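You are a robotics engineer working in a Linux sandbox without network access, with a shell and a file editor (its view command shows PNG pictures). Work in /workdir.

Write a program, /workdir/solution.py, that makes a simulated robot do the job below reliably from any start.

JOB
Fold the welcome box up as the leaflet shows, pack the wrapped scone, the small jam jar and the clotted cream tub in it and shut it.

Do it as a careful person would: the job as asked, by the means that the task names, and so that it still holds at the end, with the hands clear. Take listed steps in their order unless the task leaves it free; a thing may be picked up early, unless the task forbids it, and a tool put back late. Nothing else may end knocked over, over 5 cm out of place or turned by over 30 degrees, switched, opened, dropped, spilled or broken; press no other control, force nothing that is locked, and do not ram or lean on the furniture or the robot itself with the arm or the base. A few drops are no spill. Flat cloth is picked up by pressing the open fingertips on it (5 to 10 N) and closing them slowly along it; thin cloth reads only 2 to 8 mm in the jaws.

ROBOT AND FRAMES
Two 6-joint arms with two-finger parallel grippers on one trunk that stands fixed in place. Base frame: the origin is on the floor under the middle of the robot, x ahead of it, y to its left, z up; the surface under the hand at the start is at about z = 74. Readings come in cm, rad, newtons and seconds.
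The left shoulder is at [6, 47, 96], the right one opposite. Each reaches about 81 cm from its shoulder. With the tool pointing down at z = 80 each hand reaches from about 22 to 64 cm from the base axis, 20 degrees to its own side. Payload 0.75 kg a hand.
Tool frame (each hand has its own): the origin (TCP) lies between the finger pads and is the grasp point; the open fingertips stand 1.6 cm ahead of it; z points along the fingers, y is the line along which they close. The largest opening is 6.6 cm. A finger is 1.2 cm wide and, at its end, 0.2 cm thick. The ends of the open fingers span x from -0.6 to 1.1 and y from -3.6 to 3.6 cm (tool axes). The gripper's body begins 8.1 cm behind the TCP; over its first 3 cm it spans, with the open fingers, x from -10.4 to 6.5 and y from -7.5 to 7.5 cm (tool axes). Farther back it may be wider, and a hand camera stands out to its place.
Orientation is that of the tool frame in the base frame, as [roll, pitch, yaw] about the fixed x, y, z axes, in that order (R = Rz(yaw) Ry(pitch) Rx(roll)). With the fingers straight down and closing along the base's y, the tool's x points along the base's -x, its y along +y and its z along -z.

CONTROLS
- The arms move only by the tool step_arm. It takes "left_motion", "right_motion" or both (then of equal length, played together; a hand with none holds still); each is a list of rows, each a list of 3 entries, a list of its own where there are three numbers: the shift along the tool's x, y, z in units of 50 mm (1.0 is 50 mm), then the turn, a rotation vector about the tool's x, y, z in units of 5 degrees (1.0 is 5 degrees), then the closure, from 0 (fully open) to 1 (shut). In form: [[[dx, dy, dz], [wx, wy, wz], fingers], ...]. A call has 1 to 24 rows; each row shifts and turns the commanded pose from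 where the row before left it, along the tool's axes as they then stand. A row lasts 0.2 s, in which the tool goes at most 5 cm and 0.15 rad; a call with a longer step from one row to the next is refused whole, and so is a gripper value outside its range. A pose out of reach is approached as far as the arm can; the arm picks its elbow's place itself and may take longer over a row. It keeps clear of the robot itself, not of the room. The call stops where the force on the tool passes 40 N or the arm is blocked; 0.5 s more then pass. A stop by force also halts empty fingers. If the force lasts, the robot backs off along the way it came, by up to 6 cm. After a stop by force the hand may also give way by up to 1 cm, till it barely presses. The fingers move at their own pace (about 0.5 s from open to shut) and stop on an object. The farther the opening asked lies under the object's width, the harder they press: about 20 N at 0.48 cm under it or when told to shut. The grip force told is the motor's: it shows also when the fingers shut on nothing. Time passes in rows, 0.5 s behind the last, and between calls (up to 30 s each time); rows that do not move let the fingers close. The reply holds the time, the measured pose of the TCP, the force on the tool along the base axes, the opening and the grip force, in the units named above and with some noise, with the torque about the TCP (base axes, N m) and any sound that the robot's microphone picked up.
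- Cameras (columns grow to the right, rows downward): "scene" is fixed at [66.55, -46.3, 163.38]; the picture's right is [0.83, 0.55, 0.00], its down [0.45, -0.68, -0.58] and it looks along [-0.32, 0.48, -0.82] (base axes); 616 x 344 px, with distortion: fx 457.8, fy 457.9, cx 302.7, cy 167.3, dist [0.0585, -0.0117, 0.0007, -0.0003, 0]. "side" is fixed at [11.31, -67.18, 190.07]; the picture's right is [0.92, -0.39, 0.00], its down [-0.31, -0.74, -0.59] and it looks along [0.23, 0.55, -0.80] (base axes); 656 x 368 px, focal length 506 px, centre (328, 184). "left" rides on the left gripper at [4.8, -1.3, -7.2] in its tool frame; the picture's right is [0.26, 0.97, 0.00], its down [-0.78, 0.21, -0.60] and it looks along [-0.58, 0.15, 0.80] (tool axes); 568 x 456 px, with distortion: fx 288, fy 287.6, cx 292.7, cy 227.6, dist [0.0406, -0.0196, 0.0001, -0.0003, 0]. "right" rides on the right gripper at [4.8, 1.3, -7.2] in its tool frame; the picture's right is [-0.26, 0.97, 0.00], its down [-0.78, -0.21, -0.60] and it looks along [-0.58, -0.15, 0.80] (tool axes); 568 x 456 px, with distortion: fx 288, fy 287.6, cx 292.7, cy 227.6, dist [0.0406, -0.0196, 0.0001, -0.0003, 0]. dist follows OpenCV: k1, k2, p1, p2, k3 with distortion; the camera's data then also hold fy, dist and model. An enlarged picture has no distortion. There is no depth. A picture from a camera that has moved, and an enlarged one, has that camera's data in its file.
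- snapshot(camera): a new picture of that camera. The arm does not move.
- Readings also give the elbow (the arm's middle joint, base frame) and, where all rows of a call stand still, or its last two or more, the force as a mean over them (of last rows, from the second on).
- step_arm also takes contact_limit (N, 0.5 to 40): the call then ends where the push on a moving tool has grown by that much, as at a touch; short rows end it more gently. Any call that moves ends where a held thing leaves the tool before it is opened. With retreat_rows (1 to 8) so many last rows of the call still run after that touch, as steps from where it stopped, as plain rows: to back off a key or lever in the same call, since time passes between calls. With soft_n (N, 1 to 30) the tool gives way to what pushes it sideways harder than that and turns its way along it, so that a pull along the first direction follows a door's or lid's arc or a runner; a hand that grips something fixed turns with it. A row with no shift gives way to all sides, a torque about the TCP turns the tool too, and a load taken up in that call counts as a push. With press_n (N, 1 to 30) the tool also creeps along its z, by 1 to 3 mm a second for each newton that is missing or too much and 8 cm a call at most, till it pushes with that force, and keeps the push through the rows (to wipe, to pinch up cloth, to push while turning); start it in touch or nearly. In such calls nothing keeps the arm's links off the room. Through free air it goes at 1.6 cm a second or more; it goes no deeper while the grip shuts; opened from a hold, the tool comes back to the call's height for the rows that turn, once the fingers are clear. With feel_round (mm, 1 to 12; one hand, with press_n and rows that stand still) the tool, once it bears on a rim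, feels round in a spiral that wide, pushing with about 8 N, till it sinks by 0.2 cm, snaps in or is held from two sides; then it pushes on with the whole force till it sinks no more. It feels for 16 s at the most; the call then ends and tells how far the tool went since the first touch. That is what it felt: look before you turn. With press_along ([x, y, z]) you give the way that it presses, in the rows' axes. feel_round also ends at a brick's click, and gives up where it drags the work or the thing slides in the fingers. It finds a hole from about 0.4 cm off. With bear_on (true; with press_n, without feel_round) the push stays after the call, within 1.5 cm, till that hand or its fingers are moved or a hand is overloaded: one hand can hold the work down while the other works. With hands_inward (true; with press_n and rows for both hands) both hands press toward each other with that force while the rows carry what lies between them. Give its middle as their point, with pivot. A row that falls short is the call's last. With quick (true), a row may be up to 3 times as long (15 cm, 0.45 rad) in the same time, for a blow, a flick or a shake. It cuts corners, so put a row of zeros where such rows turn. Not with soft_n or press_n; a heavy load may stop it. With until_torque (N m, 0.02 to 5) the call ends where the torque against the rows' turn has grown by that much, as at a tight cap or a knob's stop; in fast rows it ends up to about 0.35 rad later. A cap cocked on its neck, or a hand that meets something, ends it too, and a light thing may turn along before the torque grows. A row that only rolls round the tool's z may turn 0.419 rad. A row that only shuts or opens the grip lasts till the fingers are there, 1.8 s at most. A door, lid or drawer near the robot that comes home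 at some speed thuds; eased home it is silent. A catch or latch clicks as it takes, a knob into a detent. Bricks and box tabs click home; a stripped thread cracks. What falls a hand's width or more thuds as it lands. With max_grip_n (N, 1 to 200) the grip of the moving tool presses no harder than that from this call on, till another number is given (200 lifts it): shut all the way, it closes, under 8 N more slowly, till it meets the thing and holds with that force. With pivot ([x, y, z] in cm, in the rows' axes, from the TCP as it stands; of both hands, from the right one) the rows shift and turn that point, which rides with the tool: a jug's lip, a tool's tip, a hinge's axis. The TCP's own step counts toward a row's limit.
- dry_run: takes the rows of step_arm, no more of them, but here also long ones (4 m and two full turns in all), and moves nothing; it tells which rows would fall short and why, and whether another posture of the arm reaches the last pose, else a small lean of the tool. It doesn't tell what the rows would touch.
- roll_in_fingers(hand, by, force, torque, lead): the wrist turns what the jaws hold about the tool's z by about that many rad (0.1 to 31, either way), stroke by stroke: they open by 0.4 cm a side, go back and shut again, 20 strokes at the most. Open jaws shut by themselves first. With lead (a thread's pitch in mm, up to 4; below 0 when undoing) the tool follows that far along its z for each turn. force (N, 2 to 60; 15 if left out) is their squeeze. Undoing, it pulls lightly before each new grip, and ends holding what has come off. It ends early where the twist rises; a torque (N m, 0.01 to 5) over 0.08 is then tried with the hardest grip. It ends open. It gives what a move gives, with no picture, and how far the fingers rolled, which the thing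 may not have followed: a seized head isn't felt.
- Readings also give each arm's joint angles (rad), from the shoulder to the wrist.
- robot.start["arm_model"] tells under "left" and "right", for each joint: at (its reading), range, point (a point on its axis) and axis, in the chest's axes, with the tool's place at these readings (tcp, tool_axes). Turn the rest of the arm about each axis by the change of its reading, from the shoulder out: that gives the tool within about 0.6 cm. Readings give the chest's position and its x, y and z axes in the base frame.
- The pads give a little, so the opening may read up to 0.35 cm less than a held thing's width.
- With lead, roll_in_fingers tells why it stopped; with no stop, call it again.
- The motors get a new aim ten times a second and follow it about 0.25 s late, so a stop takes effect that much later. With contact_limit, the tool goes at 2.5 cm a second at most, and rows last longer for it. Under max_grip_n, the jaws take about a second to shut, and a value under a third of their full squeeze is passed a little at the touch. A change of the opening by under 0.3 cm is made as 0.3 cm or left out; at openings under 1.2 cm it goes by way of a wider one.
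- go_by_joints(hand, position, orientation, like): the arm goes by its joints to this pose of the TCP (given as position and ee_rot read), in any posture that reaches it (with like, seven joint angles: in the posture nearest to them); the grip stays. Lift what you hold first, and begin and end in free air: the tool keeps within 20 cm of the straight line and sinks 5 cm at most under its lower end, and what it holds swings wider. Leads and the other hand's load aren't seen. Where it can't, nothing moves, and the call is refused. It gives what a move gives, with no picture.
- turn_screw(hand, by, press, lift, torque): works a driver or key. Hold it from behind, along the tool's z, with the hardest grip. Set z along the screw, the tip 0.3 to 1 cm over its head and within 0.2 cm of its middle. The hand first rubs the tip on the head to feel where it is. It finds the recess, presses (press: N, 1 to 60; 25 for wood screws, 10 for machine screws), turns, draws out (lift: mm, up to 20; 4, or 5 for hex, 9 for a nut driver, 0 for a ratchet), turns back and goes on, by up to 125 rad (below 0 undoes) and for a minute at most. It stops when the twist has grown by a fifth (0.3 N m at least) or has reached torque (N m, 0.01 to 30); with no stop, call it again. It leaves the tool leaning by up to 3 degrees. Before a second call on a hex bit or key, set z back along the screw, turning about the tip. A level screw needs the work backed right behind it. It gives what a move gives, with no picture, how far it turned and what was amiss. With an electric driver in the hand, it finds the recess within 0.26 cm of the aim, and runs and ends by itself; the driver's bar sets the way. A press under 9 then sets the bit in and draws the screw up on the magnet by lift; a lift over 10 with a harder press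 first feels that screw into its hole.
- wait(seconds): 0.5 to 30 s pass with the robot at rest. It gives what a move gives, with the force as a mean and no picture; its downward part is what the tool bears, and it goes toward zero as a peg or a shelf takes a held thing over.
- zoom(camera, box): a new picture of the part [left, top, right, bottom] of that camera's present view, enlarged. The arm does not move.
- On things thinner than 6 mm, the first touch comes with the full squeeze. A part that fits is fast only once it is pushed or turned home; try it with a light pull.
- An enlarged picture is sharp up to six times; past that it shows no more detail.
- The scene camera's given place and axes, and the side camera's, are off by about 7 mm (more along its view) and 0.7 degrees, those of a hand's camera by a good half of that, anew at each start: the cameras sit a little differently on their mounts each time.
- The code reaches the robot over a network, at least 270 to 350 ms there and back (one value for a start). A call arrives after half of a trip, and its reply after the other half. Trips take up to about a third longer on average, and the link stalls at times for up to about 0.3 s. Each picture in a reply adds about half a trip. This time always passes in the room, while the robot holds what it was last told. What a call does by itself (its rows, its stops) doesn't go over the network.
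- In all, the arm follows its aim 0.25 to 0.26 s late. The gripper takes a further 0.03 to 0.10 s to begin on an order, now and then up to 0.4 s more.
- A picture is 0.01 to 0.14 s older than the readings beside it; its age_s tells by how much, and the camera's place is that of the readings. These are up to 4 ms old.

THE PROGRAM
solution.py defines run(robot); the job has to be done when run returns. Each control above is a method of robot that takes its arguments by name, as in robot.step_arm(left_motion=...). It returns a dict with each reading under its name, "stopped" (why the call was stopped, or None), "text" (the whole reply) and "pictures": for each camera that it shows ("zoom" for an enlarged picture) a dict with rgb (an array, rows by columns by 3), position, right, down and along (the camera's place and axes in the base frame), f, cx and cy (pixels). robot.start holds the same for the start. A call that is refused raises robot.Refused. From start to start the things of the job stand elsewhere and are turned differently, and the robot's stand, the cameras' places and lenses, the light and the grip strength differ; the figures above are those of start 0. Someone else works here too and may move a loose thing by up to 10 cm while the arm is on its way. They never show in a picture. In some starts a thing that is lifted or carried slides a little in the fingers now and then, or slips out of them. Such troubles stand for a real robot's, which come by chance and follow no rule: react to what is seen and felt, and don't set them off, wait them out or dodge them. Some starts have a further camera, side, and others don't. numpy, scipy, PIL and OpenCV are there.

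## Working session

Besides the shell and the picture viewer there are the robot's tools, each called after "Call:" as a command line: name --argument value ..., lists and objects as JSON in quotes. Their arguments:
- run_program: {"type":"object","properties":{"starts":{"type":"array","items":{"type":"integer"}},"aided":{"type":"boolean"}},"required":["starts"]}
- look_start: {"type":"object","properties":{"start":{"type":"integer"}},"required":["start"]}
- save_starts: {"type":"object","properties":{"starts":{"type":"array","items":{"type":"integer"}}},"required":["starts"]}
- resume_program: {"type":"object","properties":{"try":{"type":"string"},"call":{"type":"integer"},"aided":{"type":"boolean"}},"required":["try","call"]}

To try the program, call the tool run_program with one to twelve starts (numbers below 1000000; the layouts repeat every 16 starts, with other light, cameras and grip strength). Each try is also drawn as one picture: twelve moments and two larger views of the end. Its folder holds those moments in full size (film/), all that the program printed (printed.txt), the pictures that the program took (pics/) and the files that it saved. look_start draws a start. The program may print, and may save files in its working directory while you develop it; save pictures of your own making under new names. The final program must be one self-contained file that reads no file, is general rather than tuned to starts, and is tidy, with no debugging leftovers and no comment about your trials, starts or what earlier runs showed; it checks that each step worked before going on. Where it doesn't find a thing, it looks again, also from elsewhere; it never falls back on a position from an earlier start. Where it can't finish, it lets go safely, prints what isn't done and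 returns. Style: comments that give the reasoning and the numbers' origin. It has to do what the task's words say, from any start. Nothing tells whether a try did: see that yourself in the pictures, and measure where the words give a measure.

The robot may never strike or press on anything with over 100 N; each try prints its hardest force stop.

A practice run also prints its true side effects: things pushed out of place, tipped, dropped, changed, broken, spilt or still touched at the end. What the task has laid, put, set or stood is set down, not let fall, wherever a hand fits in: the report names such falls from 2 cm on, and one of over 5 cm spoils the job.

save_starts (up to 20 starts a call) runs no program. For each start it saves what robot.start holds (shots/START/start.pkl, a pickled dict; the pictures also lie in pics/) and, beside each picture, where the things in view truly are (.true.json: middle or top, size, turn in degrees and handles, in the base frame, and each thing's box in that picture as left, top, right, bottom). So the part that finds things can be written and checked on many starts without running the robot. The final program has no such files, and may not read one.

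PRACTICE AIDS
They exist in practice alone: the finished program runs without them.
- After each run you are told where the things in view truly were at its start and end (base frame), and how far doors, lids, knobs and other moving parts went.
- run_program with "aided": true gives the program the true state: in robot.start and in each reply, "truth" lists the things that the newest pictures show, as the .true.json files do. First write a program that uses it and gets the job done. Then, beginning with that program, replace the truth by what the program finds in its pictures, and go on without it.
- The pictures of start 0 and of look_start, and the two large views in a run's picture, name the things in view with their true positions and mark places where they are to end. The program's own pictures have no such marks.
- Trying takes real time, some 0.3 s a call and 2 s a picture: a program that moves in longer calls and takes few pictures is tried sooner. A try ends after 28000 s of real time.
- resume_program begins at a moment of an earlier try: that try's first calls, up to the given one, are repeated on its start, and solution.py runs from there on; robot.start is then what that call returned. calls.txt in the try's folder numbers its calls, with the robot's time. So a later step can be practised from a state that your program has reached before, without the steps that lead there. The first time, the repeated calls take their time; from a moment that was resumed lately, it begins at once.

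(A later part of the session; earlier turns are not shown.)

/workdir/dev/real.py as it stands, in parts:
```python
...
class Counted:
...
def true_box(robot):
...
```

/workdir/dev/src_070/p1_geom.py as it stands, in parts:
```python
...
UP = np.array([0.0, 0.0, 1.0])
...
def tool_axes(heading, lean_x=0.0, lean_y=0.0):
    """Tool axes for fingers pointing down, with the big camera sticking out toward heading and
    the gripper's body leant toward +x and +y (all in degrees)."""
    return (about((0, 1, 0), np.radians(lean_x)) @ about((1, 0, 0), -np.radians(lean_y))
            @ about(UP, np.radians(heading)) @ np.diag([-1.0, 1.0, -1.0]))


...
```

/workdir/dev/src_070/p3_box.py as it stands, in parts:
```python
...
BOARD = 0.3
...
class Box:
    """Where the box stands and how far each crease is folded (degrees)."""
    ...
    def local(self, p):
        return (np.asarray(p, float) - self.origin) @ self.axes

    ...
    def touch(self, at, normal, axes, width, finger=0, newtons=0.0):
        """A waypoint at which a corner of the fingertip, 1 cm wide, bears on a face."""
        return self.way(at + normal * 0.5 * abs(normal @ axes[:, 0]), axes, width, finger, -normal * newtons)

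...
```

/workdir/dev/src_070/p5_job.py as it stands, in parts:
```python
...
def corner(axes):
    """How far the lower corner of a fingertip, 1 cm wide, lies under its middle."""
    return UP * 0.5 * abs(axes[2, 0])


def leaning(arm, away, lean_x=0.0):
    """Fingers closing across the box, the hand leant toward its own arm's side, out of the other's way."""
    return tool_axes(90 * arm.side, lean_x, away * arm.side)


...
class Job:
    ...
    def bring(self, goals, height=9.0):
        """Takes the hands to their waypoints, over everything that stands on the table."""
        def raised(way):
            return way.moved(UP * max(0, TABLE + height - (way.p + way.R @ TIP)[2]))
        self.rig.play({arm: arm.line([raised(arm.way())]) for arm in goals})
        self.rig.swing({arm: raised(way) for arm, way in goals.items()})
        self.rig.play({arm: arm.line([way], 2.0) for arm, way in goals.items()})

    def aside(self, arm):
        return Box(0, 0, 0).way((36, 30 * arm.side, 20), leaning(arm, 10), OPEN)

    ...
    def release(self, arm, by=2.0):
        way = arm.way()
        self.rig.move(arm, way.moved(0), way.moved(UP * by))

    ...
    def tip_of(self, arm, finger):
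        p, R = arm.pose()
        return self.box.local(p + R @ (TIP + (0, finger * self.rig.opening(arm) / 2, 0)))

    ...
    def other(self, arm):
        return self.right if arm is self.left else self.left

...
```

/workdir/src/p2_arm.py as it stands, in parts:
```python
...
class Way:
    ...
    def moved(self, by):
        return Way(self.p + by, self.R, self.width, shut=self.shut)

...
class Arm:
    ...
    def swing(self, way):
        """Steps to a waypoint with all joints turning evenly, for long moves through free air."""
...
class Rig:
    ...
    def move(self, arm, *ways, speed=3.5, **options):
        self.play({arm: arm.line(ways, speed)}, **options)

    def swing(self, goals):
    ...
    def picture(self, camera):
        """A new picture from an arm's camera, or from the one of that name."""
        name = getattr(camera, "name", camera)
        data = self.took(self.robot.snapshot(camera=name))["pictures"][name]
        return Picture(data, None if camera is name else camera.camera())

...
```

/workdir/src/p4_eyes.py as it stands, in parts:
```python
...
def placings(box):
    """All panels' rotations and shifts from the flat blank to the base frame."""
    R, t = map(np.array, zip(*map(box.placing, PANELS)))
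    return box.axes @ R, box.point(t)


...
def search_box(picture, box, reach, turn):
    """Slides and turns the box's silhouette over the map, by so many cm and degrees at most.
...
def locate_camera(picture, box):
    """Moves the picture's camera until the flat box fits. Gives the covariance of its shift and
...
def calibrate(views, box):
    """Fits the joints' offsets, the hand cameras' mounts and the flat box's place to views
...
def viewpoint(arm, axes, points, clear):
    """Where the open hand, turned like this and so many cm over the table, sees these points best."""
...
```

```bash
cd /workdir; sed -n 1,260p src/p5_job.py
```

```text
# ---------------------------------------------------------------- the job

HOLD_N = 17.0
GRIP_Z = 1.1
# A crease's stiffness (N cm / rad for each cm of its length). Held at an angle, it comes to
# rest at KEEP times that angle less SLACK degrees, within some seconds.
CREASE, KEEP, SLACK = 0.95, 0.623, 4.3
X, Y = np.eye(3)[:2]


def spring(angle, length):
    """The torque (N cm) that holds a crease at this angle a moment after it got there."""
    return CREASE * length * min(1, angle / 20)


def corner(axes):
    """How far the lower corner of a fingertip, 1 cm wide, lies under its middle."""
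    return UP * 0.5 * abs(axes[2, 0])


def leaning(arm, away, lean_x=0.0):
    """Fingers closing across the box, the hand leant toward its own arm's side, out of the other's way."""
    return tool_axes(90 * arm.side, lean_x, away * arm.side)


def spatula(arm, heading, turn=0.0):
    """Open fingers, one over the other, leant as far as the lower one clears the table."""
    return about(UP, np.radians(turn)) @ tool_axes(heading, 0, 55 * arm.side)


def lower(axes):
    return -np.sign(axes[2, 1])


def through(*states, step=7.0):
    """Fold angles, in small steps through the given ones."""
    out = [np.array(states[0], float)]
    for a, b in zip(states, states[1:]):
        count = int(np.abs(np.subtract(b, a)).sum() / step) + 1
        out += list(np.linspace(a, b, count + 1)[1:])
    return out


def over(xy, heading, lean, height, width=OPEN, shut=False):
    """Fingertips level on both sides of a point, the hand leant back from its heading."""
    R = about(UP, np.radians(heading)) @ tool_axes(0, -lean)
    return Way(np.array([*xy, TABLE + height]) - R @ TIP, R, width, shut=shut)


def bearing(arm, xy):
    to = np.asarray(xy) - arm.chain.points[1][:2]
    return np.degrees(np.arctan2(to[1], to[0]))


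class Job:
    def __init__(self, robot):
        self.rig = Rig(robot)
        self.left, self.right = self.rig.arms
        self.box = None

    # ------------------------------------------------------------ coming, holding and going

    def bring(self, goals, height=9.0):
        """Takes the hands to their waypoints, over everything that stands on the table."""
        def raised(way):
            return way.moved(UP * max(0, TABLE + height - (way.p + way.R @ TIP)[2]))
        self.rig.play({arm: arm.line([raised(arm.way())]) for arm in goals})
        self.rig.swing({arm: raised(way) for arm, way in goals.items()})
        self.rig.play({arm: arm.line([way], 2.0) for arm, way in goals.items()})

    def aside(self, arm):
        return Box(0, 0, 0).way((36, 30 * arm.side, 20), leaning(arm, 10), OPEN)

    def hold(self, arm, at, lean, width=OPEN):
        """Presses the box down on the table with both fingertips."""
        def tips(height, newtons=0.0):
            return self.box.touch(np.array([*at, BOARD + height]), UP, leaning(arm, lean), width, 0, newtons)
        self.bring({arm: tips(2)})
        self.rig.move(arm, tips(0), tips(0, HOLD_N), speed=0.8)
        self.look()

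    def release(self, arm, by=2.0):
        way = arm.way()
        self.rig.move(arm, way.moved(0), way.moved(UP * by))

    def let_go(self, arm, wider, back):
        way = arm.way()
        wide = Way(way.p, way.R, way.width + wider)
        self.rig.move(arm, wide, wide, wide, wide.back(back))

    # ------------------------------------------------------------ moving the box

    def carry(self, arm, goal, lift=0.4):
        """Slides the gripped box to the goal."""
        start, way = self.box, arm.way()
        at, axes = start.local(way.p), start.axes.T @ way.R

        def held(f, height):
            box = Box(*(start.origin + f * (goal.origin - start.origin))[:2], start.yaw + f * (goal.yaw - start.yaw))
            return Way(box.point(at) + UP * height, box.axes @ axes, way.width, shut=True)

        self.rig.move(arm, *[held(f, lift) for f in np.linspace(0, 1, 5)], held(1, 0), speed=1.2)
        self.box = Box(*goal.origin[:2], goal.yaw, start.folds)

    def tip_of(self, arm, finger):
        p, R = arm.pose()
        return self.box.local(p + R @ (TIP + (0, finger * self.rig.opening(arm) / 2, 0)))

    def grip_ear(self, s):
        """Pinches a flat back ear across its width, one fingertip in the slit beside the back wall.
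        The slit is too narrow to aim at. So the fingers are set as a gauge, the outer one nudges
        the ear's edge, and the inner one, which is then over the slit, is let down."""
        arm = self.left
        for width in (4.83, 4.88, 4.78) * 2:
            def outer(x, z, tilt, newtons=0):
                return self.box.way((s * x, 9.6, z), tool_axes(-90 * s, s * tilt), width, 1, -UP * newtons)
            self.bring({arm: outer(14.3, 1, 5)})
            self.rig.move(arm, outer(14.3, 0, 5), outer(14.3, 0, 5, 4), speed=0.4)
            floor = self.tip_of(arm, 1)[2]
            self.rig.move(arm, outer(14.3, floor + 0.2, 5), outer(13.4, floor + 0.12, 5), speed=0.3)
            x = s * self.tip_of(arm, 1)[0] - 0.3
            self.rig.move(arm, outer(x, floor, 5), outer(x, floor, 5, 3), outer(x, floor, 0, 6), speed=0.2)
            if self.tip_of(arm, -1)[2] < floor + 0.22 and abs(self.rig.squeeze(arm, 12) - 4.67) < 0.15:
                self.box = Box(*self.box.point((self.tip_of(arm, 1)[0] - s * 13.59, 0, 0))[:2], self.box.yaw, self.box.folds)
                return
            say(self, 'missed', arm, 1)
            self.release(arm)
            self.look()
        raise Trouble("the flat box could not be gripped")

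    def grip_side(self, arm, s, along, lean):
        """Pinches a standing side by its faces and holds it upright: a crease that is pulled open,
        if only by the box's weight, stays open."""
        name = NEAR_FAR[s] + " side"

        def pinch(angle, width, shut=False):
            return self.box.way(self.box.but(**{name: angle}).on(name, (s * 11.5, along, BOARD / 2)),
                                leaning(arm, lean, s * (90 - angle)), width, shut=shut)

        way = pinch(self.box.folds[name], 3.0)
        self.bring({arm: way.back(4.0)})
        self.rig.move(arm, way, speed=1.5)
        width = self.rig.squeeze(arm, 12)
        self.rig.move(arm, pinch(90, width, True), speed=1.0)
        return width

    # ------------------------------------------------------------ folding

    def tilt_side(self, s):
        """Turns the gripped ear, and the side with it, about the side's crease; the table holds the base level."""
        way, pivot = self.left.way(), self.box.point((s * SIDE_X, 0, AXIS_Z))
        ways = []
        for angle in np.arange(0, 51, 5):
            turn = about(self.box.axes @ Y, -s * np.radians(angle))
            ways.append(Way(pivot + turn @ (way.p - pivot) + UP * 0.2 * min(1, angle / 20), turn @ way.R, way.width, shut=True))
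        self.rig.move(self.left, *ways, speed=0.6)
        self.rig.rest(4)
        self.rig.move(self.left, *ways[:4:-1], speed=1.2)
        self.let_go(self.left, 0.6, 3.0)

    def sweep_ways(self, panel, edge, axes, start, end, length):
        """Waypoints that fold a raised panel with the inner face of an open finger, 1 cm beyond its edge."""
        _, _, crease, out = PANELS[panel]
        out = np.array([*out, 0.0])
        finger, radius = np.sign(axes[:, 1] @ out), (np.array(edge) - crease) @ out[:2]
        slope = np.degrees(np.arctan2(-axes[:, 2] @ out, -axes[2, 2])) + 4
        flat, ways = np.array([*edge, 0.0]), []
        for a in np.linspace(start, end, int((end - start) / 7) + 2):
            along, across = cosd(a) * out + sind(a) * UP, cosd(a) * UP - sind(a) * out
            b = max(a, 90 - slope)
            at = self.box.but(**{panel: a}).on(panel, flat) - 1.0 * (cosd(b) * out + sind(b) * UP)
            at[2] = max(at[2], 0.4 + corner(axes)[2])
            torque = spring(a, length) * min(1, (a - start) / 25)
            ways.append(self.box.way(at, axes, OPEN, finger, across * torque / (radius - 0.6) - 2 * along * (a < 70)))
        return [ways[0].moved(self.box.axes @ out * 1.5)] + ways

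    def push_through(self, arm, ways, speed=0.5, waits=0, talk=0, **options):
        """Pushes through the waypoints while the other hand holds the box down. Both arms yield
        by about 0.3 cm a newton: the holding one leans against the push, and what both still
        give is measured and made up for."""
        holder, lag = self.other(arm), np.zeros(3)
        start, hold = holder.tip(), holder.push
        n = 4 if talk else 6
        for part in [ways[k:k + n] for k in range(0, len(ways), n)] + [ways[-1:]] * waits:
            moved = (holder.tip() - start) * (1, 1, 0)
            if np.linalg.norm(moved) > 1.5:
                raise Trouble("the box slid away")
            shift = moved + lag
            steps = arm.line([Way(way.p + shift, way.R, way.width, way.push) for way in part], speed)
            self.rig.play({arm: steps, holder: [(holder.q, holder.closure, hold - push * (1, 1, 0))
                                                for _, _, push in steps]}, **options)
            if len(part) == 1:
                self.rig.rest(1.5)
            lag += 0.6 * (part[-1].p + (holder.tip() - start) * (1, 1, 0) - arm.pose()[0])
            lag /= max(1, np.linalg.norm(lag) / 0.7)
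            if talk: say(self, 'g%.0f' % (self.rig.reply[arm.name + '_grip_force']), arm, 1)
        say(self, 'pushed %s' % np.round(lag, 1), arm, lower(ways[-1].R))
        return hold

    def sweep(self, arm, ways, waits=3, back=10):
        self.retreat(arm, ways, self.push_through(arm, ways, waits=waits), back)

    def retreat(self, arm, ways, hold, back=10):
        holder, away = self.other(arm), [way.moved(0) for way in ways[:-back:-2]]
        steps = arm.line(away + [away[-1].moved(UP * 3)], 2.0)
        self.rig.play({arm: steps, holder: [(holder.q, holder.closure, hold)]})

    def fold_side(self, s):
        """From 140 degrees on, the ears' lower corners meet the base. It takes some 80 N cm to get past that."""
        arm, name, axes = self.left, NEAR_FAR[s] + " side", leaning(self.left, 22)
        self.hold(self.right, (-2 * s, -2), 33)
        ways = self.sweep_ways(name, (13.78 * s, 2.5), axes, self.box.folds[name], 138, 15.6)
        self.bring({arm: ways[0]})
        start, finger = self.right.tip(), np.sign(s * axes[0, 1])
        hold = self.push_through(arm, ways)
        for newtons in np.arange(13, 31, 2.5):
            tip = self.tip_of(arm, finger) - (self.right.tip() - start) @ self.box.axes * (1, 1, 0) - corner(axes)
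            inward, up = SIDE_X - s * tip[0], tip[2] - AXIS_Z
            angle = 180 - np.degrees(np.arctan2(up, inward) - AXIS_Z / np.hypot(up, inward))
            say(self, 'press %.0f %.1f' % (newtons, angle), arm, finger)
            if angle > 152.5:
                break
            last, down = arm.way(), self.box.axes @ (-s * 0.25 * X - UP)
            self.rig.play({arm: arm.line([Way(last.p + 0.12 * (down - s * 0.3 * self.box.axes @ X), last.R, OPEN, down * newtons)]),
                           self.right: [(self.right.q, self.right.closure, hold - down * (1, 1, 0) * newtons * 0.5)]})
        self.rig.rest(6)
        say(self, 'held', arm, finger)
        self.retreat(arm, ways, hold)
        self.release(self.right)

    def ear_ways(self, arm, s, e, end=150):
        """The ear is pushed by the outer finger, which goes round it: first its face, then its edge, then its back."""
        name, ways = f"{NEAR_FAR[s]} {FRONT_BACK[e]} ear", []
        start = self.box.folds[name]
        for a, in through((start - 25,), (end,), step=10):
            at, normal = self.box.but(**{name: a, NEAR_FAR[s] + " side": 90}).outside(name, (s * 10.9, e * (EAR_Y + 4.4)))
            axes = leaning(arm, np.interp(a, (0, 60), (0, 33)), -s * 26 * max(0, -cosd(a)))
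            ways.append(self.box.touch(at, normal, axes, np.interp(a, (0, 70), (OPEN, 1.5)), np.sign(s * axes[0, 1]), 0.7 * (a > start)))
        return ways

    def fold_ear(self, s, e):
        """The other hand holds the side upright, for the ear's push would lean it in at first and out later."""
        arm, holder = (self.left, self.right) if e > 0 else (self.right, self.left)
        self.bring({arm: self.aside(arm)})
        self.grip_side(holder, s, -3.0 * e, 22)
        self.look()
        goal = Box(37.7 - 1.8 * s, 3, 0)
        if np.linalg.norm(goal.origin - self.box.origin) > 1.2 or abs(self.box.yaw) > 3:
            self.carry(holder, goal)
        self.bear_down(holder)
        ways = self.ear_ways(arm, s, e)
        self.bring({arm: ways[0]})
        self.sweep(arm, ways, 2, 8)
        self.let_go(holder, 2.5, 4)

    def bear_down(self, arm, newtons=10):
        way = arm.way()
        self.rig.move(arm, Way(way.p, way.R, way.width, -UP * newtons, True))
```

```bash
cd /workdir; sed -n 260,480p src/p5_job.py; cat dev/real.py dev/body.py dev/build.py
```

```text
        self.rig.move(arm, Way(way.p, way.R, way.width, -UP * newtons, True))
        self.look()

    def slip_under(self, arm, at, axes, goal):
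        """The other hand lifts one end of the box by its near side, and lays it down on this hand's lower finger."""
        holder = self.other(arm)
        self.bring({arm: self.aside(arm)})
        self.grip_side(holder, -1, -2.0 if holder is self.left else 5.8, 15)
        self.carry(holder, goal)
        self.look()
        down, way = holder.way(), self.box.way((*at, 0.6), axes, OPEN, lower(axes))
        end = np.sign(at[1])
        pivot, tip_up = self.box.point((0, -end * WALL_Y, 0)), about(self.box.axes @ X, end * np.radians(11))
        self.rig.move(holder, Way(pivot + tip_up @ (down.p - pivot) + UP * 0.3, tip_up @ down.R, down.width, shut=True), speed=1.5)
        self.bring({arm: way.moved(-4.5 * unit(way.R[:, 2] * (1, 1, 0)))})
        self.rig.settle(arm)
        self.rig.move(arm, way, speed=1.5)
        say(self, 'under', arm, lower(axes)); self.rig.robot.snapshot(camera=arm.name) if type(self.rig.robot._r).__name__ != 'Sim' else 0
        self.rig.move(holder, down.moved(0), speed=1.0)
        self.let_go(holder, 2.5, 4)

    def other(self, arm):
        return self.right if arm is self.left else self.left

    def lever(self, arm, panel, flat, axes, names, states, newtons):
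        """Waypoints at which the lower fingertip pushes a panel's outside through these fold angles."""
        ways = []
        for state in states:
            at, normal = self.box.but(**dict(zip(names, state))).outside(panel, flat)
            at[2] = max(at[2], 0.6)
            ways.append(self.box.touch(at, normal, axes, OPEN, lower(axes), newtons(*state)))
        return ways

    def raise_front(self):
        """Pushed at its end, the front would fold at its first crease only. So the inner wall is
        pinched and turned up, which bends the front into a hook, and then the wall is raised."""
        arm, flat = self.right, (2.8, -(INNER_Y + 2.8))

        def pinch(front, inner, width, shut=False, pull=0):
            at = self.box.but(front=front, top=6, inner=inner).on("inner", (*flat, BOARD / 2))
            axes = tool_axes(0, 0, front + 6 + inner - 90)
            return self.box.way(at, axes, width, 0 if shut else lower(spatula(arm, 0)), -Y * pull, shut)

        self.slip_under(arm, flat, spatula(arm, 0), Box(37.5, -6, 0))
        self.hold(self.left, (-2.3, 1.5), 28, 4.0)
        self.rig.move(arm, pinch(19, 10, OPEN), pinch(19, 10, 1.3), speed=0.8)
        width = self.rig.squeeze(arm, 20)
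        say(self, 'pinched', arm)
        self.rig.move(arm, *[pinch(*state, width, True, 3) for state in through((19, 10), (8, 98))], speed=0.5)
        self.rig.rest(5)
        say(self, 'hook', arm)
        self.rig.move(arm, *[pinch(*state, width, True) for state in through((8, 98), (52, 57))], speed=0.5)
        self.rig.rest(4)
        say(self, 'wall', arm)
        self.rig.move(arm, pinch(36, 57, width, True), speed=1.0)
        self.let_go(arm, 2.5, 4)

    def roll_front(self):
        """One fingertip, which does not slip, brings the wall up and the hook over the ears. Then the fingers shut on both walls."""
        arm, now, u, ways = self.right, self.box.folds, 2.0, []
        for front, top, inner, lean, width in through((now["front"] - 5, now["top"], now["inner"] - 5, 28, 5.4), (52, 6, 78, 25, 5.4), (83, 8, 86, 20, 5.4),
                                                      (87, 35, 90, 10, 5.4), (88, 60, 90, 3, 3.3), (90, 90, 90, 0, 1.3), step=5):
            at = self.box.but(front=front, top=top, inner=inner).outside("inner", (u, -(INNER_Y + 3.6)))[0]
            ways.append(self.box.way(at, tool_axes(0, 0, -lean), width, 1))
        self.bring({arm: ways[0].moved(-2 * self.box.axes @ Y)}, 13)
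        self.rig.move(arm, ways[0], speed=1.0)
        self.push_through(arm, ways, max_grip_n=30, talk=1)
        self.rig.squeeze(arm, 20)
        say(self, 'squeezed', arm, 1)

    def seat_front(self):
        """The pinch leaves the wall's top slanting, with the tabs over their slots. The other hand presses them home."""
        left, right = self.left, self.right

        def ridge(z, newtons=0):
            return self.box.way((-6.8, -7.6, z), leaning(left, 20, -15), 0.0, 0, -UP * newtons)

        self.release(left, 6)
        self.rig.move(left, ridge(8.5))
        self.rig.settle(left)
        way = right.way()
        self.rig.move(left, ridge(5.9), ridge(5.8, 10), speed=0.6)
        self.rig.move(right, *[Way(way.p, way.R, 1.2)] * 3)
        self.rig.heard = ""
        for newtons in (14, 18, 22, 26, 30, 34):
            self.rig.move(left, ridge(5.7, newtons), speed=0.4)
            self.rig.rest(1.5)
            say(self, 'N%d' % newtons, left)
            if "click" in self.rig.heard:
                break
        self.rig.move(right, *[Way(way.p, way.R, OPEN)] * 3)
        self.release(left, 3)
        self.bring({left: self.aside(left), right: self.aside(right)})

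    def fold_wing(self, s):
        arm, name = self.left, NEAR_FAR[s] + " wing"
        axes, flat = spatula(arm, 90 + 90 * s, -10 * s), (s * (WING_X + 3.2), 24.6)
        self.slip_under(arm, flat, axes, Box(36.5 - 2 * s, -11, 0))
        self.hold(self.right, (-1.5 * s, 20), 30)
        self.sweep(arm, self.lever(arm, name, flat, axes, (name,), through((10,), (168,)), lambda a: spring(a, 14) / 3.2 + 5 * max(0, (a - 120) / 50)))
        self.release(self.right)

    def fold_flap(self):
        arm, flat = self.left, (0, FLAP_Y + 2.6)

        def pinch(back, lid, flap, width, shut=False, pull=0):
            at = self.box.but(back=back, lid=lid, flap=flap).on("flap", (*flat, BOARD / 2))
            return self.box.way(at, tool_axes(0, 0, 90 - back - lid - flap), width, 0 if shut else lower(spatula(arm, 0)), Y * pull, shut)

        self.slip_under(arm, flat, spatula(arm, 0), Box(35.5, 5, 0))
        self.hold(self.right, (0, -1), 38)
        self.rig.move(arm, pinch(12, 6, 17, OPEN), pinch(12, 6, 17, 1.3), speed=0.8)
        width = self.rig.squeeze(arm, 20)
        say(self, 'pinched', arm)
        self.rig.move(arm, *[pinch(*state, width, True, 3) for state in through((12, 6, 17), (3, 1, 108))], speed=0.5)
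        self.rig.rest(5)
        say(self, 'hook', arm)
        self.rig.move(arm, *[pinch(*state, width, True) for state in through((3, 1, 108), (20, 6, 75), (66, 6, 62))], speed=0.7)
        self.rig.rest(4)
        say(self, 'wall', arm)
        self.rig.move(arm, *[pinch(*state, width, True) for state in through((66, 6, 62), (30, 3, 62))], speed=1.5)
        self.let_go(arm, 2.5, 4)
        self.release(self.right)

    def pick(self, arm, name, lean):
        at = self.items[name]
        way = over(at, bearing(arm, at), lean, GRIP_Z)
        self.bring({arm: way.moved(UP * 4)})
        self.rig.settle(arm)
        self.rig.move(arm, way, speed=1.0)
        return self.rig.squeeze(arm, 4)

    def put(self, arm, xy, heading, lean, floor, over_all):
        way = over(xy, heading, lean, floor + GRIP_Z + 0.15, arm.width, True)
        now = arm.way()
        self.rig.move(arm, Way(now.p + UP * over_all, now.R, now.width, shut=True), speed=1.5)
        self.rig.move(arm, Way(way.p + UP * over_all, way.R, way.width, shut=True), speed=2.5)
        self.rig.settle(arm)
        self.rig.move(arm, way, speed=0.8)
        wide = Way(way.p, way.R, min(OPEN, way.width + 1.0))
        self.rig.move(arm, wide, wide, wide, wide.moved(UP * over_all), speed=1.5)

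    def pack(self, name):
        u, v, heading = {"scone": (-3.5, 2.2, 0), "tub": (3.4, 2.2, 0), "jar": (0, -2.9, 90)}[name]
        say(self, '%s %.2f' % (name, self.pick(self.right, name, 20)))
        self.put(self.right, self.box.point((u, v, 0))[:2], self.box.yaw + heading, 20, BOARD, 7)

    def on_lid(self, arm, back, lid, newtons, short=4.5):
        at, normal = self.box.but(back=back, lid=lid).outside("lid", (0, FLAP_Y - short))
        lean = np.interp(back + lid, (100, 150), (60, 42)) if arm is self.left else 25
        return self.box.touch(at, normal, leaning(arm, lean), 0.0, 0, newtons)

    def lower_lid(self):
        left, right = self.left, self.right

        def ridge(z, newtons=0):
            return self.box.way((0, -7.85, z), leaning(right, 45), 0.0, 0, -UP * newtons)

        self.bring({right: ridge(7.5)}, 10)
        self.rig.settle(right)
        self.rig.move(right, ridge(5.9), ridge(5.9, 12), speed=0.8)
        self.look()
        now = self.box.folds
        ways = [self.on_lid(left, back, lid, 1.5) for back, lid in through((now["back"] - 3, now["lid"]), (88, 8), (90, 52), step=4)]
        self.bring({left: ways[0].moved(8 * self.box.axes @ Y)}, 16)
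        self.rig.move(left, ways[0], speed=1.0)
        self.push_through(left, ways, speed=0.8)
        self.rig.move(right, ridge(5.9), ridge(7), ridge(9).moved(-5 * self.box.axes @ Y), speed=1.5)
        self.rig.move(left, self.on_lid(left, 90, 58, 1.5), self.on_lid(left, 90, 64, 1.5), speed=0.8)

    def tuck(self):
        left, right, (lid, flap) = self.left, self.right, (self.box.folds[name] for name in ("lid", "flap"))

        def astride(lid, flap, newtons=0.0, less=0.0):
            box = self.box.but(back=89, lid=lid, flap=flap)
            upper, under = box.outside("lid", (3, FLAP_Y - 3.0))[0], box.outside("flap", (3, FLAP_Y + 2.7))[0]
            across = upper - under
            return self.box.way(upper, tool_axes(0, 0, -np.degrees(np.arctan2(across[2], across[1]))),
                                np.linalg.norm(across) - less, 1, Y * newtons - UP)

        def on_top(lid, lean, newtons=1.0):
            return self.box.way(self.box.but(back=89, lid=lid).outside("lid", (3, FLAP_Y - 3.0))[0], tool_axes(0, 0, -lean), OPEN, 1, -UP * newtons)

        def behind(gap, newtons=0.0):
            at, normal = self.box.but(back=89).outside("back", (1, WALL_Y + 4.0))
            return self.box.touch(at + gap * normal, normal, leaning(left, 40), 5.0, 0, newtons)

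        self.bring({right: on_top(lid - 10, 8, 0)}, 15)
        self.rig.settle(right)
        self.rig.move(right, on_top(68, 8), speed=0.6, max_grip_n=20)
        say(self, 'took', right, 1)
        self.rig.move(left, left.way().back(3), behind(3.5).moved(UP * 4), behind(1.5), speed=2.0)
        self.rig.settle(left)
        self.rig.move(left, behind(0, 1), speed=0.5)
        say(self, 'behind', left)
        self.rig.move(right, astride(68, flap - 5), speed=0.6)
        say(self, 'near', right, -1)
        for path in (((68, flap), (68, 110)), ((68, 110), (78, 107))):
            states = through(*path, step=8)
            force = [5 * (b - flap) / (110 - flap) for a, b in states]
            self.rig.play({left: sum((left.line([behind(0, 1 + f)]) for f in force[-1:]), []),
                           right: right.line([astride(*state, f, 0.03 * f) for state, f in zip(states, force)], 0.6)})
            say(self, 'bent', right, -1)
        self.rig.play({left: left.line([behind(0, 1)]), right: right.line([astride(78, 85), on_top(78, 18)], 0.6)})
        say(self, 'in', right, 1)
        for lid in (84, 89, 91, 92):
            self.rig.move(right, on_top(lid, 18, 3), speed=0.4)
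            say(self, 'l%.0f' % lid, right, 1)
        self.rig.rest(4)
        self.release(right, 5)
        say(self, 'free')
        self.rig.move(left, behind(3), behind(3).moved(UP * 6))
        self.bring({left: self.aside(left), right: self.aside(right)}, 12)
        for k in range(4):
            say(self, 'clear')
            self.rig.rest(15)


# ---------------------------------------------------------------- dev only
import pickle, base64
OFFSETS = {5: ([.58, .55, -.01, -1.97, -.62, -.9], [-1.13, .52, -.6, 1.6, 1.73, -4.96]),
           13: ([.47, .49, -.48, -1.7, .25, -1.92], [.14, -.42, .34, -.07, -.44, 1.75])}
NAMES = {'left side': 'near side', 'right side': 'far side', 'front wall': 'front', 'wall top': 'top', 'inner wall': 'inner',
         'back wall': 'back', 'lid': 'lid', 'lid flap': 'flap', 'left lid wing': 'near wing', 'right lid wing': 'far wing',
         'left front ear': 'near front ear', 'left back ear': 'near back ear', 'right front ear': 'far front ear', 'right back ear': 'far back ear'}
SHORT = {v: ''.join(w[0] for w in v.split()) if ' ' in v else v for v in NAMES.values()}


class Counted:
    def __init__(self, robot, n=0):
        self._r, self.n, self.start, self.Refused, self.truth, self.fresh = robot, n, robot.start, robot.Refused, {}, set()
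        self.note(robot.start)

    def note(self, r):
        if 'truth' in r:
            self.fresh = set()
            for t in r['truth']:
                k = t['name'].replace('welcome box ', ''); k = NAMES.get(k, k)
                self.truth[k] = t; self.fresh.add(k)
        for line in r.get('text', '').split('\n'):
            if any(w in line.lower() for w in ('sound', 'click', 'thud', 'heard')): print('   SOUND', line[:150])
        if r.get('stopped'): print('   STOP', r['stopped'])

    def __getattr__(self, name):
        f = getattr(self._r, name)
        def call(**kw):
            self.n += 1
            r = f(**kw); self.note(r); return r
        return call


def true_box(robot):
    if type(robot._r).__name__ == 'Sim': return robot._r.box()
    T = robot.truth; b = T['welcome box']; a = np.radians(b['yaw']); s = 0; w = 0
    for k, loc in (('near side', -8.65), ('far side', 8.65), ('front', -8.17j), ('back', 8.17j)):
        if k in robot.fresh: s += (complex(*T[k]['pivot'][:2]) - complex(*b['centre'][:2])) * np.conj(loc)
    if abs(s) > 200: a = (a + np.angle(s)) / 2
    return Box(*b['centre'][:2], np.degrees(a), {k: T[k]['now'] for k in SHORT if k in T})


def say(job, tag, arm=None, finger=0):
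    robot = job.rig.robot; b = true_box(robot); t = ''
    if arm is not None:
        p, R = arm.pose(); F = job.rig.reply.get(arm.name + '_wrist_force', [0, 0, 0])
        t = 'tip%s F%s w%.2f' % (np.round(b.local(p + R @ (TIP + [0, finger * job.rig.opening(arm) / 2, 0])), 2).tolist(), np.round(F @ b.axes).astype(int).tolist(), job.rig.opening(arm))
    sim = type(robot._r).__name__ == 'Sim'
    print(tag, t, 'box(%.1f %.1f %.1f %s)' % (*b.origin[:2], b.yaw, '' if sim else 't%s' % robot.truth['welcome box']['tilt']),
          ' '.join('%s%s%.0f' % (SHORT[k], '=' if sim or k in robot.fresh else '~', v) for k, v in b.folds.items() if abs(v) > 1.6 and not any(h in k for h in getattr(job, 'hide', ()))))


def mark(job, tag):
    robot = job.rig.robot
    if type(robot._r).__name__ == 'Sim':
        robot._r.label = tag; return
    job.rig.robot = None
    blob = pickle.dumps((robot.n, robot.truth, to_plain(job)))
    job.rig.robot = robot
    open('state_%s.pkl' % tag, 'wb').write(blob)
    print('[%s call %d t=%.0f]' % (tag, robot.n, job.rig.reply['time_s']))


def to_plain(x, memo=None):
    memo = {} if memo is None else memo
    if type(x).__name__ in globals() and isinstance(globals()[type(x).__name__], type) and hasattr(x, '__dict__') and not isinstance(x, Rotation):
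        if id(x) in memo: return ('@ref', id(x))
        memo[id(x)] = 1
        return ('@obj', id(x), type(x).__name__, to_plain(x.__dict__, memo))
    if isinstance(x, dict): return {k: to_plain(v, memo) for k, v in x.items() if k not in ('pictures', 'rgb', 'truth')}
    if isinstance(x, (list, tuple)): return type(x)(to_plain(v, memo) for v in x)
    return x


def from_plain(x, memo=None):
    memo = {} if memo is None else memo
    if isinstance(x, tuple) and x and isinstance(x[0], str) and x[0] == '@ref': return memo[x[1]]
    if isinstance(x, tuple) and x and isinstance(x[0], str) and x[0] == '@obj':
        o = memo[x[1]] = object.__new__(globals()[x[2]]); o.__dict__.update(from_plain(x[3], memo)); return o
    if isinstance(x, dict): return {k: from_plain(v, memo) for k, v in x.items()}
    if isinstance(x, (list, tuple)): return type(x)(from_plain(v, memo) for v in x)
    return x


def begin(robot, start=5):
    if type(robot).__name__ != 'Sim': TIP[2] = 1.35
    if STATE:
        n, truth, plain = pickle.loads(base64.b64decode(STATE)); job = from_plain(plain)
        job.rig.robot = Counted(robot, n); job.rig.robot.truth = truth | job.rig.robot.truth
        return job
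    job = Job(Counted(robot))
    if type(robot).__name__ != 'Sim' and start in OFFSETS:
        job.rig.left.zero, job.rig.right.zero = np.radians(OFFSETS[start])
    return job


def true_look(job, *a, **k):
    job.box = true_box(job.rig.robot)
    T = job.rig.robot.truth
    job.items = {k: np.array(T[n]['centre'][:2]) for k, n in (('scone', 'wrapped scone'), ('jar', 'small jam jar'), ('tub', 'clotted cream tub')) if n in T}
    return job.box


def probe(job, arm, ways):
    p0, R0 = arm.aim; rows = []
    for w in ways:
        q, _ = arm.solve(w, arm.posture(w) if arm.posture(w) is not None else arm.q); p, R = arm.chain.pose(q)
        rows.append([(R0.T @ (p - p0) / 5).tolist(), np.degrees(to_vector(R0.T @ R) / 5).tolist(), 1 - w.width / OPEN]); p0, R0 = p, R
    return job.rig.robot.dry_run(**{arm.name + '_motion': rows})

Job.look = true_look
STEPS = []
def step(f): STEPS.append(f); return f
def shift(j, arm, s, goal):
    j.bring({j.other(arm): j.aside(j.other(arm))})
    j.grip_side(arm, s, 2, 15); j.carry(arm, goal); j.let_go(arm, 2.5, 4); j.look()
def lift(j, s, goal):
    for k in range(4):
        try:
            j.grip_ear(s); say(j, 'gripped', j.left, 1); say(j, 'gripped', j.left, -1)
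            if goal and np.linalg.norm(goal.origin - j.box.origin) > 1: j.carry(j.left, goal); j.look(); say(j, 'carried', j.left, 1)
            j.tilt_side(s); j.look(); return
        except Stopped:
            j.left.width = 5.0; j.let_go(j.left, 0.5, 3); j.look()
@step
def park(j):
    for name, to in (('jar', (54.5, -25)), ('tub', (54.5, -16))):
        if name in j.items: print(name, j.pick(j.right, name, 10)); j.put(j.right, to, bearing(j.right, to), 10, 0, 4)
    j.bring({j.right: j.aside(j.right)})
@step
def near(j):
    lift(j, -1, Box(39, 5, 0)); j.fold_side(-1)
@step
def far(j):
    shift(j, j.left, -1, Box(35.5, 5, 0))
    lift(j, 1, None); j.fold_side(1)
@step
def fears(j):
    j.fold_ear(1,-1); j.look(); j.fold_ear(1,1)
@step
def bears(j):
    j.fold_ear(-1,1); j.look(); j.fold_ear(-1,-1)
@step
def front(j):
    j.bring({j.right: j.aside(j.right)}); j.raise_front()
@step
def roll(j):
    j.hide = ('back ear',)
    j.roll_front()
@step
def seat(j):
    j.seat_front()
@step
def nwing(j):
    j.hide = ('ear', 'side')
    j.fold_wing(-1)
@step
def fwing(j):
    j.fold_wing(1)
@step
def flap(j):
    j.fold_flap()
@step
def pack(j):
    j.bring({j.right: j.aside(j.right), j.left: j.aside(j.left).moved(Y * 8 + UP * 5)})
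    for name in ('scone', 'tub', 'jar'): j.look(); j.pack(name)
@step
def shut(j):
    j.look(); j.hide = ('ear', 'front', 'top', 'inner'); j.lower_lid()
@step
def tuck(j):
    j.tuck()
def run(robot):
    j = begin(robot); names = [f.__name__ for f in STEPS]
    for f in STEPS[names.index(FIRST or getattr(j, 'at', names[0])):]:
        true_look(j); j.at = f.__name__; mark(j, j.at); f(j); say(j, 'END ' + j.at)
        if j.at == LAST: j.at = (names + ['next'])[names.index(LAST) + 1]; return mark(j, j.at)
    j.at = 'next'; mark(j, 'next')
"""usage: build.py body.py [try_dir tag]  -> solution.py (dev)"""
import sys,glob,base64,pickle,os
os.chdir('/workdir')
def source(body,state=''):
    s=''.join(open(f).read() for f in sorted(glob.glob('src/p[1-8]*.py')))
    return s+open('dev/real.py').read()+'\nSTATE = %r\nLAST = %r\nFIRST = %r\n'%(state,os.environ.get('TO'),os.environ.get('FROM'))+open(body).read()
if __name__=='__main__':
    state=''
    if len(sys.argv)>2:
        d=glob.glob('runs/'+sys.argv[2]+'*')[0]; blob=open(f'{d}/state_{sys.argv[3]}.pkl','rb').read(); state=base64.b64encode(blob).decode()
        print('resume',os.path.basename(d),'call',pickle.loads(blob)[0])
    s=source(sys.argv[1],state); compile(s,'solution.py','exec'); open('solution.py','w').write(s)
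```

```bash
cd /workdir; cat dev/an_calib2.py; cat /tmp/s2.py; ls runs | tail -5; ls runs/070_start5 | head -20; cat runs/070_start5/calls.txt | tail -3
```

```text
import pickle,sys,numpy as np
exec(open('dev/kin.py').read()); exec(open('dev/cam.py').read())
from scipy.optimize import least_squares
np.set_printoptions(precision=2,suppress=True,linewidth=170)
def grav(ch,q):
    p,R,pts,axs=ch.fk(q,True)
    # masses: upper arm, forearm, wrist+gripper
    coms=[(1,0.8,(pts[1]+pts[2])/2),(2,0.4,(pts[2]+pts[3])/2),(3,0.4,(pts[3]+pts[4])/2),(5,1.0,p+R@np.array([-1.0,0,-11]))]
    t=np.zeros(6)
    for k,m,c in coms:
        for j in range(k+1): t[j]+=np.cross(c-pts[j],[0,0,-9.81*m])@axs[j]/100
    return t
if __name__=='__main__':
  for run in sys.argv[1:]:
    res,model=pickle.load(open(f'runs/{run}/fit.pkl','rb'))
    for h in ('left','right'):
        ch=Chain(model[h],np.array([0,0,96.])); D=[d for d in res if d['name']==h and d['fr']>0.89 and d['n']>80]
        for d in D:
            d['g']=grav(ch,d['q']); p,R=ch.fk(d['q']); d['mp']=R.T@(d['cp0']-p); d['mR']=R.T@d['cR0']; d['s']=np.tanh((d['qc']-d['q'])/0.002)
        for mode in range(4):
            def f(x,raw=False):
                out=[]
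                for d in D:
                    q=d['q']+x[:6]+(mode>=1)*x[12:18]*d['g']+(mode>=2)*x[18:24]*np.tanh(d['g']/0.05)+(mode>=3)*x[24:30]*d['s']
                    p,R=ch.fk(q); cp=p+R@(d['mp']+x[6:9]); cR=R@rotv(x[9:12])@d['mR']
                    tip=np.array([0,0,1.6]); ct=rotv(x[9:12]).T@(tip-d['mp']-x[6:9]); 
                    e=(d['cp']+d['cR']@d['mR'].T@ct)-(p+R@tip)
                    out.append(np.r_[e/0.05,logr(d['cR']@cR.T)/0.003])
                if raw: return np.array(out)
                return np.r_[np.ravel(out),x[:6]/0.03,x[6:9]/0.25,x[9:12]/0.005,x[12:18]/0.02,x[18:]/0.01]
            r=least_squares(f,np.zeros(30),loss='soft_l1'); x=r.x; e=f(x,True)
            print(run,h,mode,len(D),'rms pos',np.sqrt((e[:,:3]**2).mean(0))*0.05,'rot',np.degrees(np.sqrt((e[:,3:]**2).mean(0))*0.003))
            if mode in(0,3): print('    off',np.degrees(x[:6]),'mount',x[6:9],np.degrees(x[9:12]),'\n    comp',np.degrees(x[12:18]),'bl',np.degrees(x[18:24]),'dir',np.degrees(x[24:]))
import pickle,json,glob,time
exec(''.join(open(f).read() for f in sorted(glob.glob('src/p[1-4]*.py'))))
np.set_printoptions(precision=2,suppress=True,linewidth=200)
for s in range(16):
    st=pickle.load(open(f'shots/{s}/start.pkl','rb'))
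    T=json.load(open(glob.glob(f'shots/{s}/pics/*scene*.true.json')[0])); T=T if isinstance(T,list) else T['things']
    b=[t for t in T if t['name']=='welcome box'][0]; tr=np.r_[b['centre'][:2],b['yaw']]
    t=time.time(); pic=Picture(st['pictures']['scene']); box,sc=search_box(pic,Box(38,15,0),22,44); out='%2d %.2f %s %.1fs'%(s,sc,np.r_[box.origin[:2],box.yaw]-tr,time.time()-t)
    for k in ('scene','left','right'):
        pic=Picture(st['pictures'][k]); b2,sc=search_box(pic,box,4,8); p0,R0=pic.p,pic.R; C=locate_camera(pic,b2)
        out+=' | %.2f %s'%(sc,'-' if C is None else '%s sd%.2f'%(np.degrees(to_vector(pic.R@R0.T)).round(1),np.sqrt(C[2,2])))
    print(out)
066_start5
067_start5
068_start5
069_start5
070_start5
calls.txt
film
film.png
printed.txt
solution.py
state_next.pkl
state_tuck.pkl
436 946.0 s wait
437 961.9 s wait
438 977.8 s wait
```

```bash
cd /workdir; cat > dev/b_cal.py <<'EOF'
TURNS = ((0, 0, 0), (0, -25, 0), (0, 0, 40), (90, 0, 25), (-90, 0, 20), (180, 0, 30), (-90, 25, 0), (0, 0, -15), (45, -20, 20))
def run(robot):
    np.set_printoptions(precision=2, suppress=True, linewidth=200)
    j = Job(Counted(robot)); rig = j.rig
    tb = true_box(rig.robot)
    box, score = search_box(rig.picture('scene'), Box(38, 15, 0), 22, 44)
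    placed = placings(box)
    points = (np.einsum("nij,nj->ni", placed[0][EDGE_PANEL], EDGE_AT) + placed[1][EDGE_PANEL])[::6]
    views = []; raw = []
    for arm in rig.arms:
        j.bring({j.other(arm): j.aside(j.other(arm)).moved(UP * 5)})
        for heading, lean_x, lean in TURNS:
            way = viewpoint(arm, tool_axes(heading * arm.side, lean_x, lean * arm.side), points, 9)
            if way is None: print('-', end=' '); continue
            try:
                rig.swing({arm: way})
            except Stopped as e:
                print('S', end=' ')
            pic = rig.picture(arm)
            seen, score = search_box(pic, box, 5, 10)
            C = locate_camera(pic, seen)
            print('%.2f%s' % (score, '' if C is not None else 'x'), end=' ')
            if C is not None:
                views.append((arm, arm.read.copy(), (seen.local(pic.p), seen.axes.T @ pic.R), C))
    box, mis = calibrate(views, box)
    print('\nmis', mis.round(1), 'box', np.r_[box.origin[:2] - tb.origin[:2], box.yaw - tb.yaw])
    for arm in rig.arms: print(np.degrees(arm.zero), arm.mount_error[:3], np.degrees(arm.mount_error[3:]))
    pickle.dump(([(a.name, q, pr, C) for a, q, pr, C in views], (box.origin, box.yaw), (tb.origin, tb.yaw), robot.start['arm_model'], [a.mount for a in rig.arms]), open('views.pkl', 'wb'))
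    j.box = box; touches = []
    for arm in rig.arms:
        j.bring({j.other(arm): j.aside(j.other(arm)).moved(UP * 5)})
        out = []
        for at, axes in (((-3, 3), leaning(arm, 0)), ((-3, 3), leaning(arm, 30)), ((4, 3), tool_axes(-90 * arm.side, 0, 10 * arm.side)), ((0, -5), tool_axes(0, -20))):
            w = lambda z, n=0: box.touch(np.array([*at, BOARD + z]), UP, axes, 0.0, 0, n)
            try:
                j.bring({arm: w(2)}); rig.move(arm, w(0), w(0, 6), speed=0.5)
                out.append(j.tip_of(arm, 0)[2] - corner(axes)[2] - BOARD); touches.append((arm.name, arm.read.copy()))
                j.release(arm)
            except (Trouble, Stopped): out.append(9)
        print(arm.name, np.array(out))
    pickle.dump(touches, open('touches.pkl', 'wb'))
    j.bring({a: j.aside(a) for a in rig.arms})
EOF
python3 dev/build.py dev/b_cal.py
```

```text
(no output)
```

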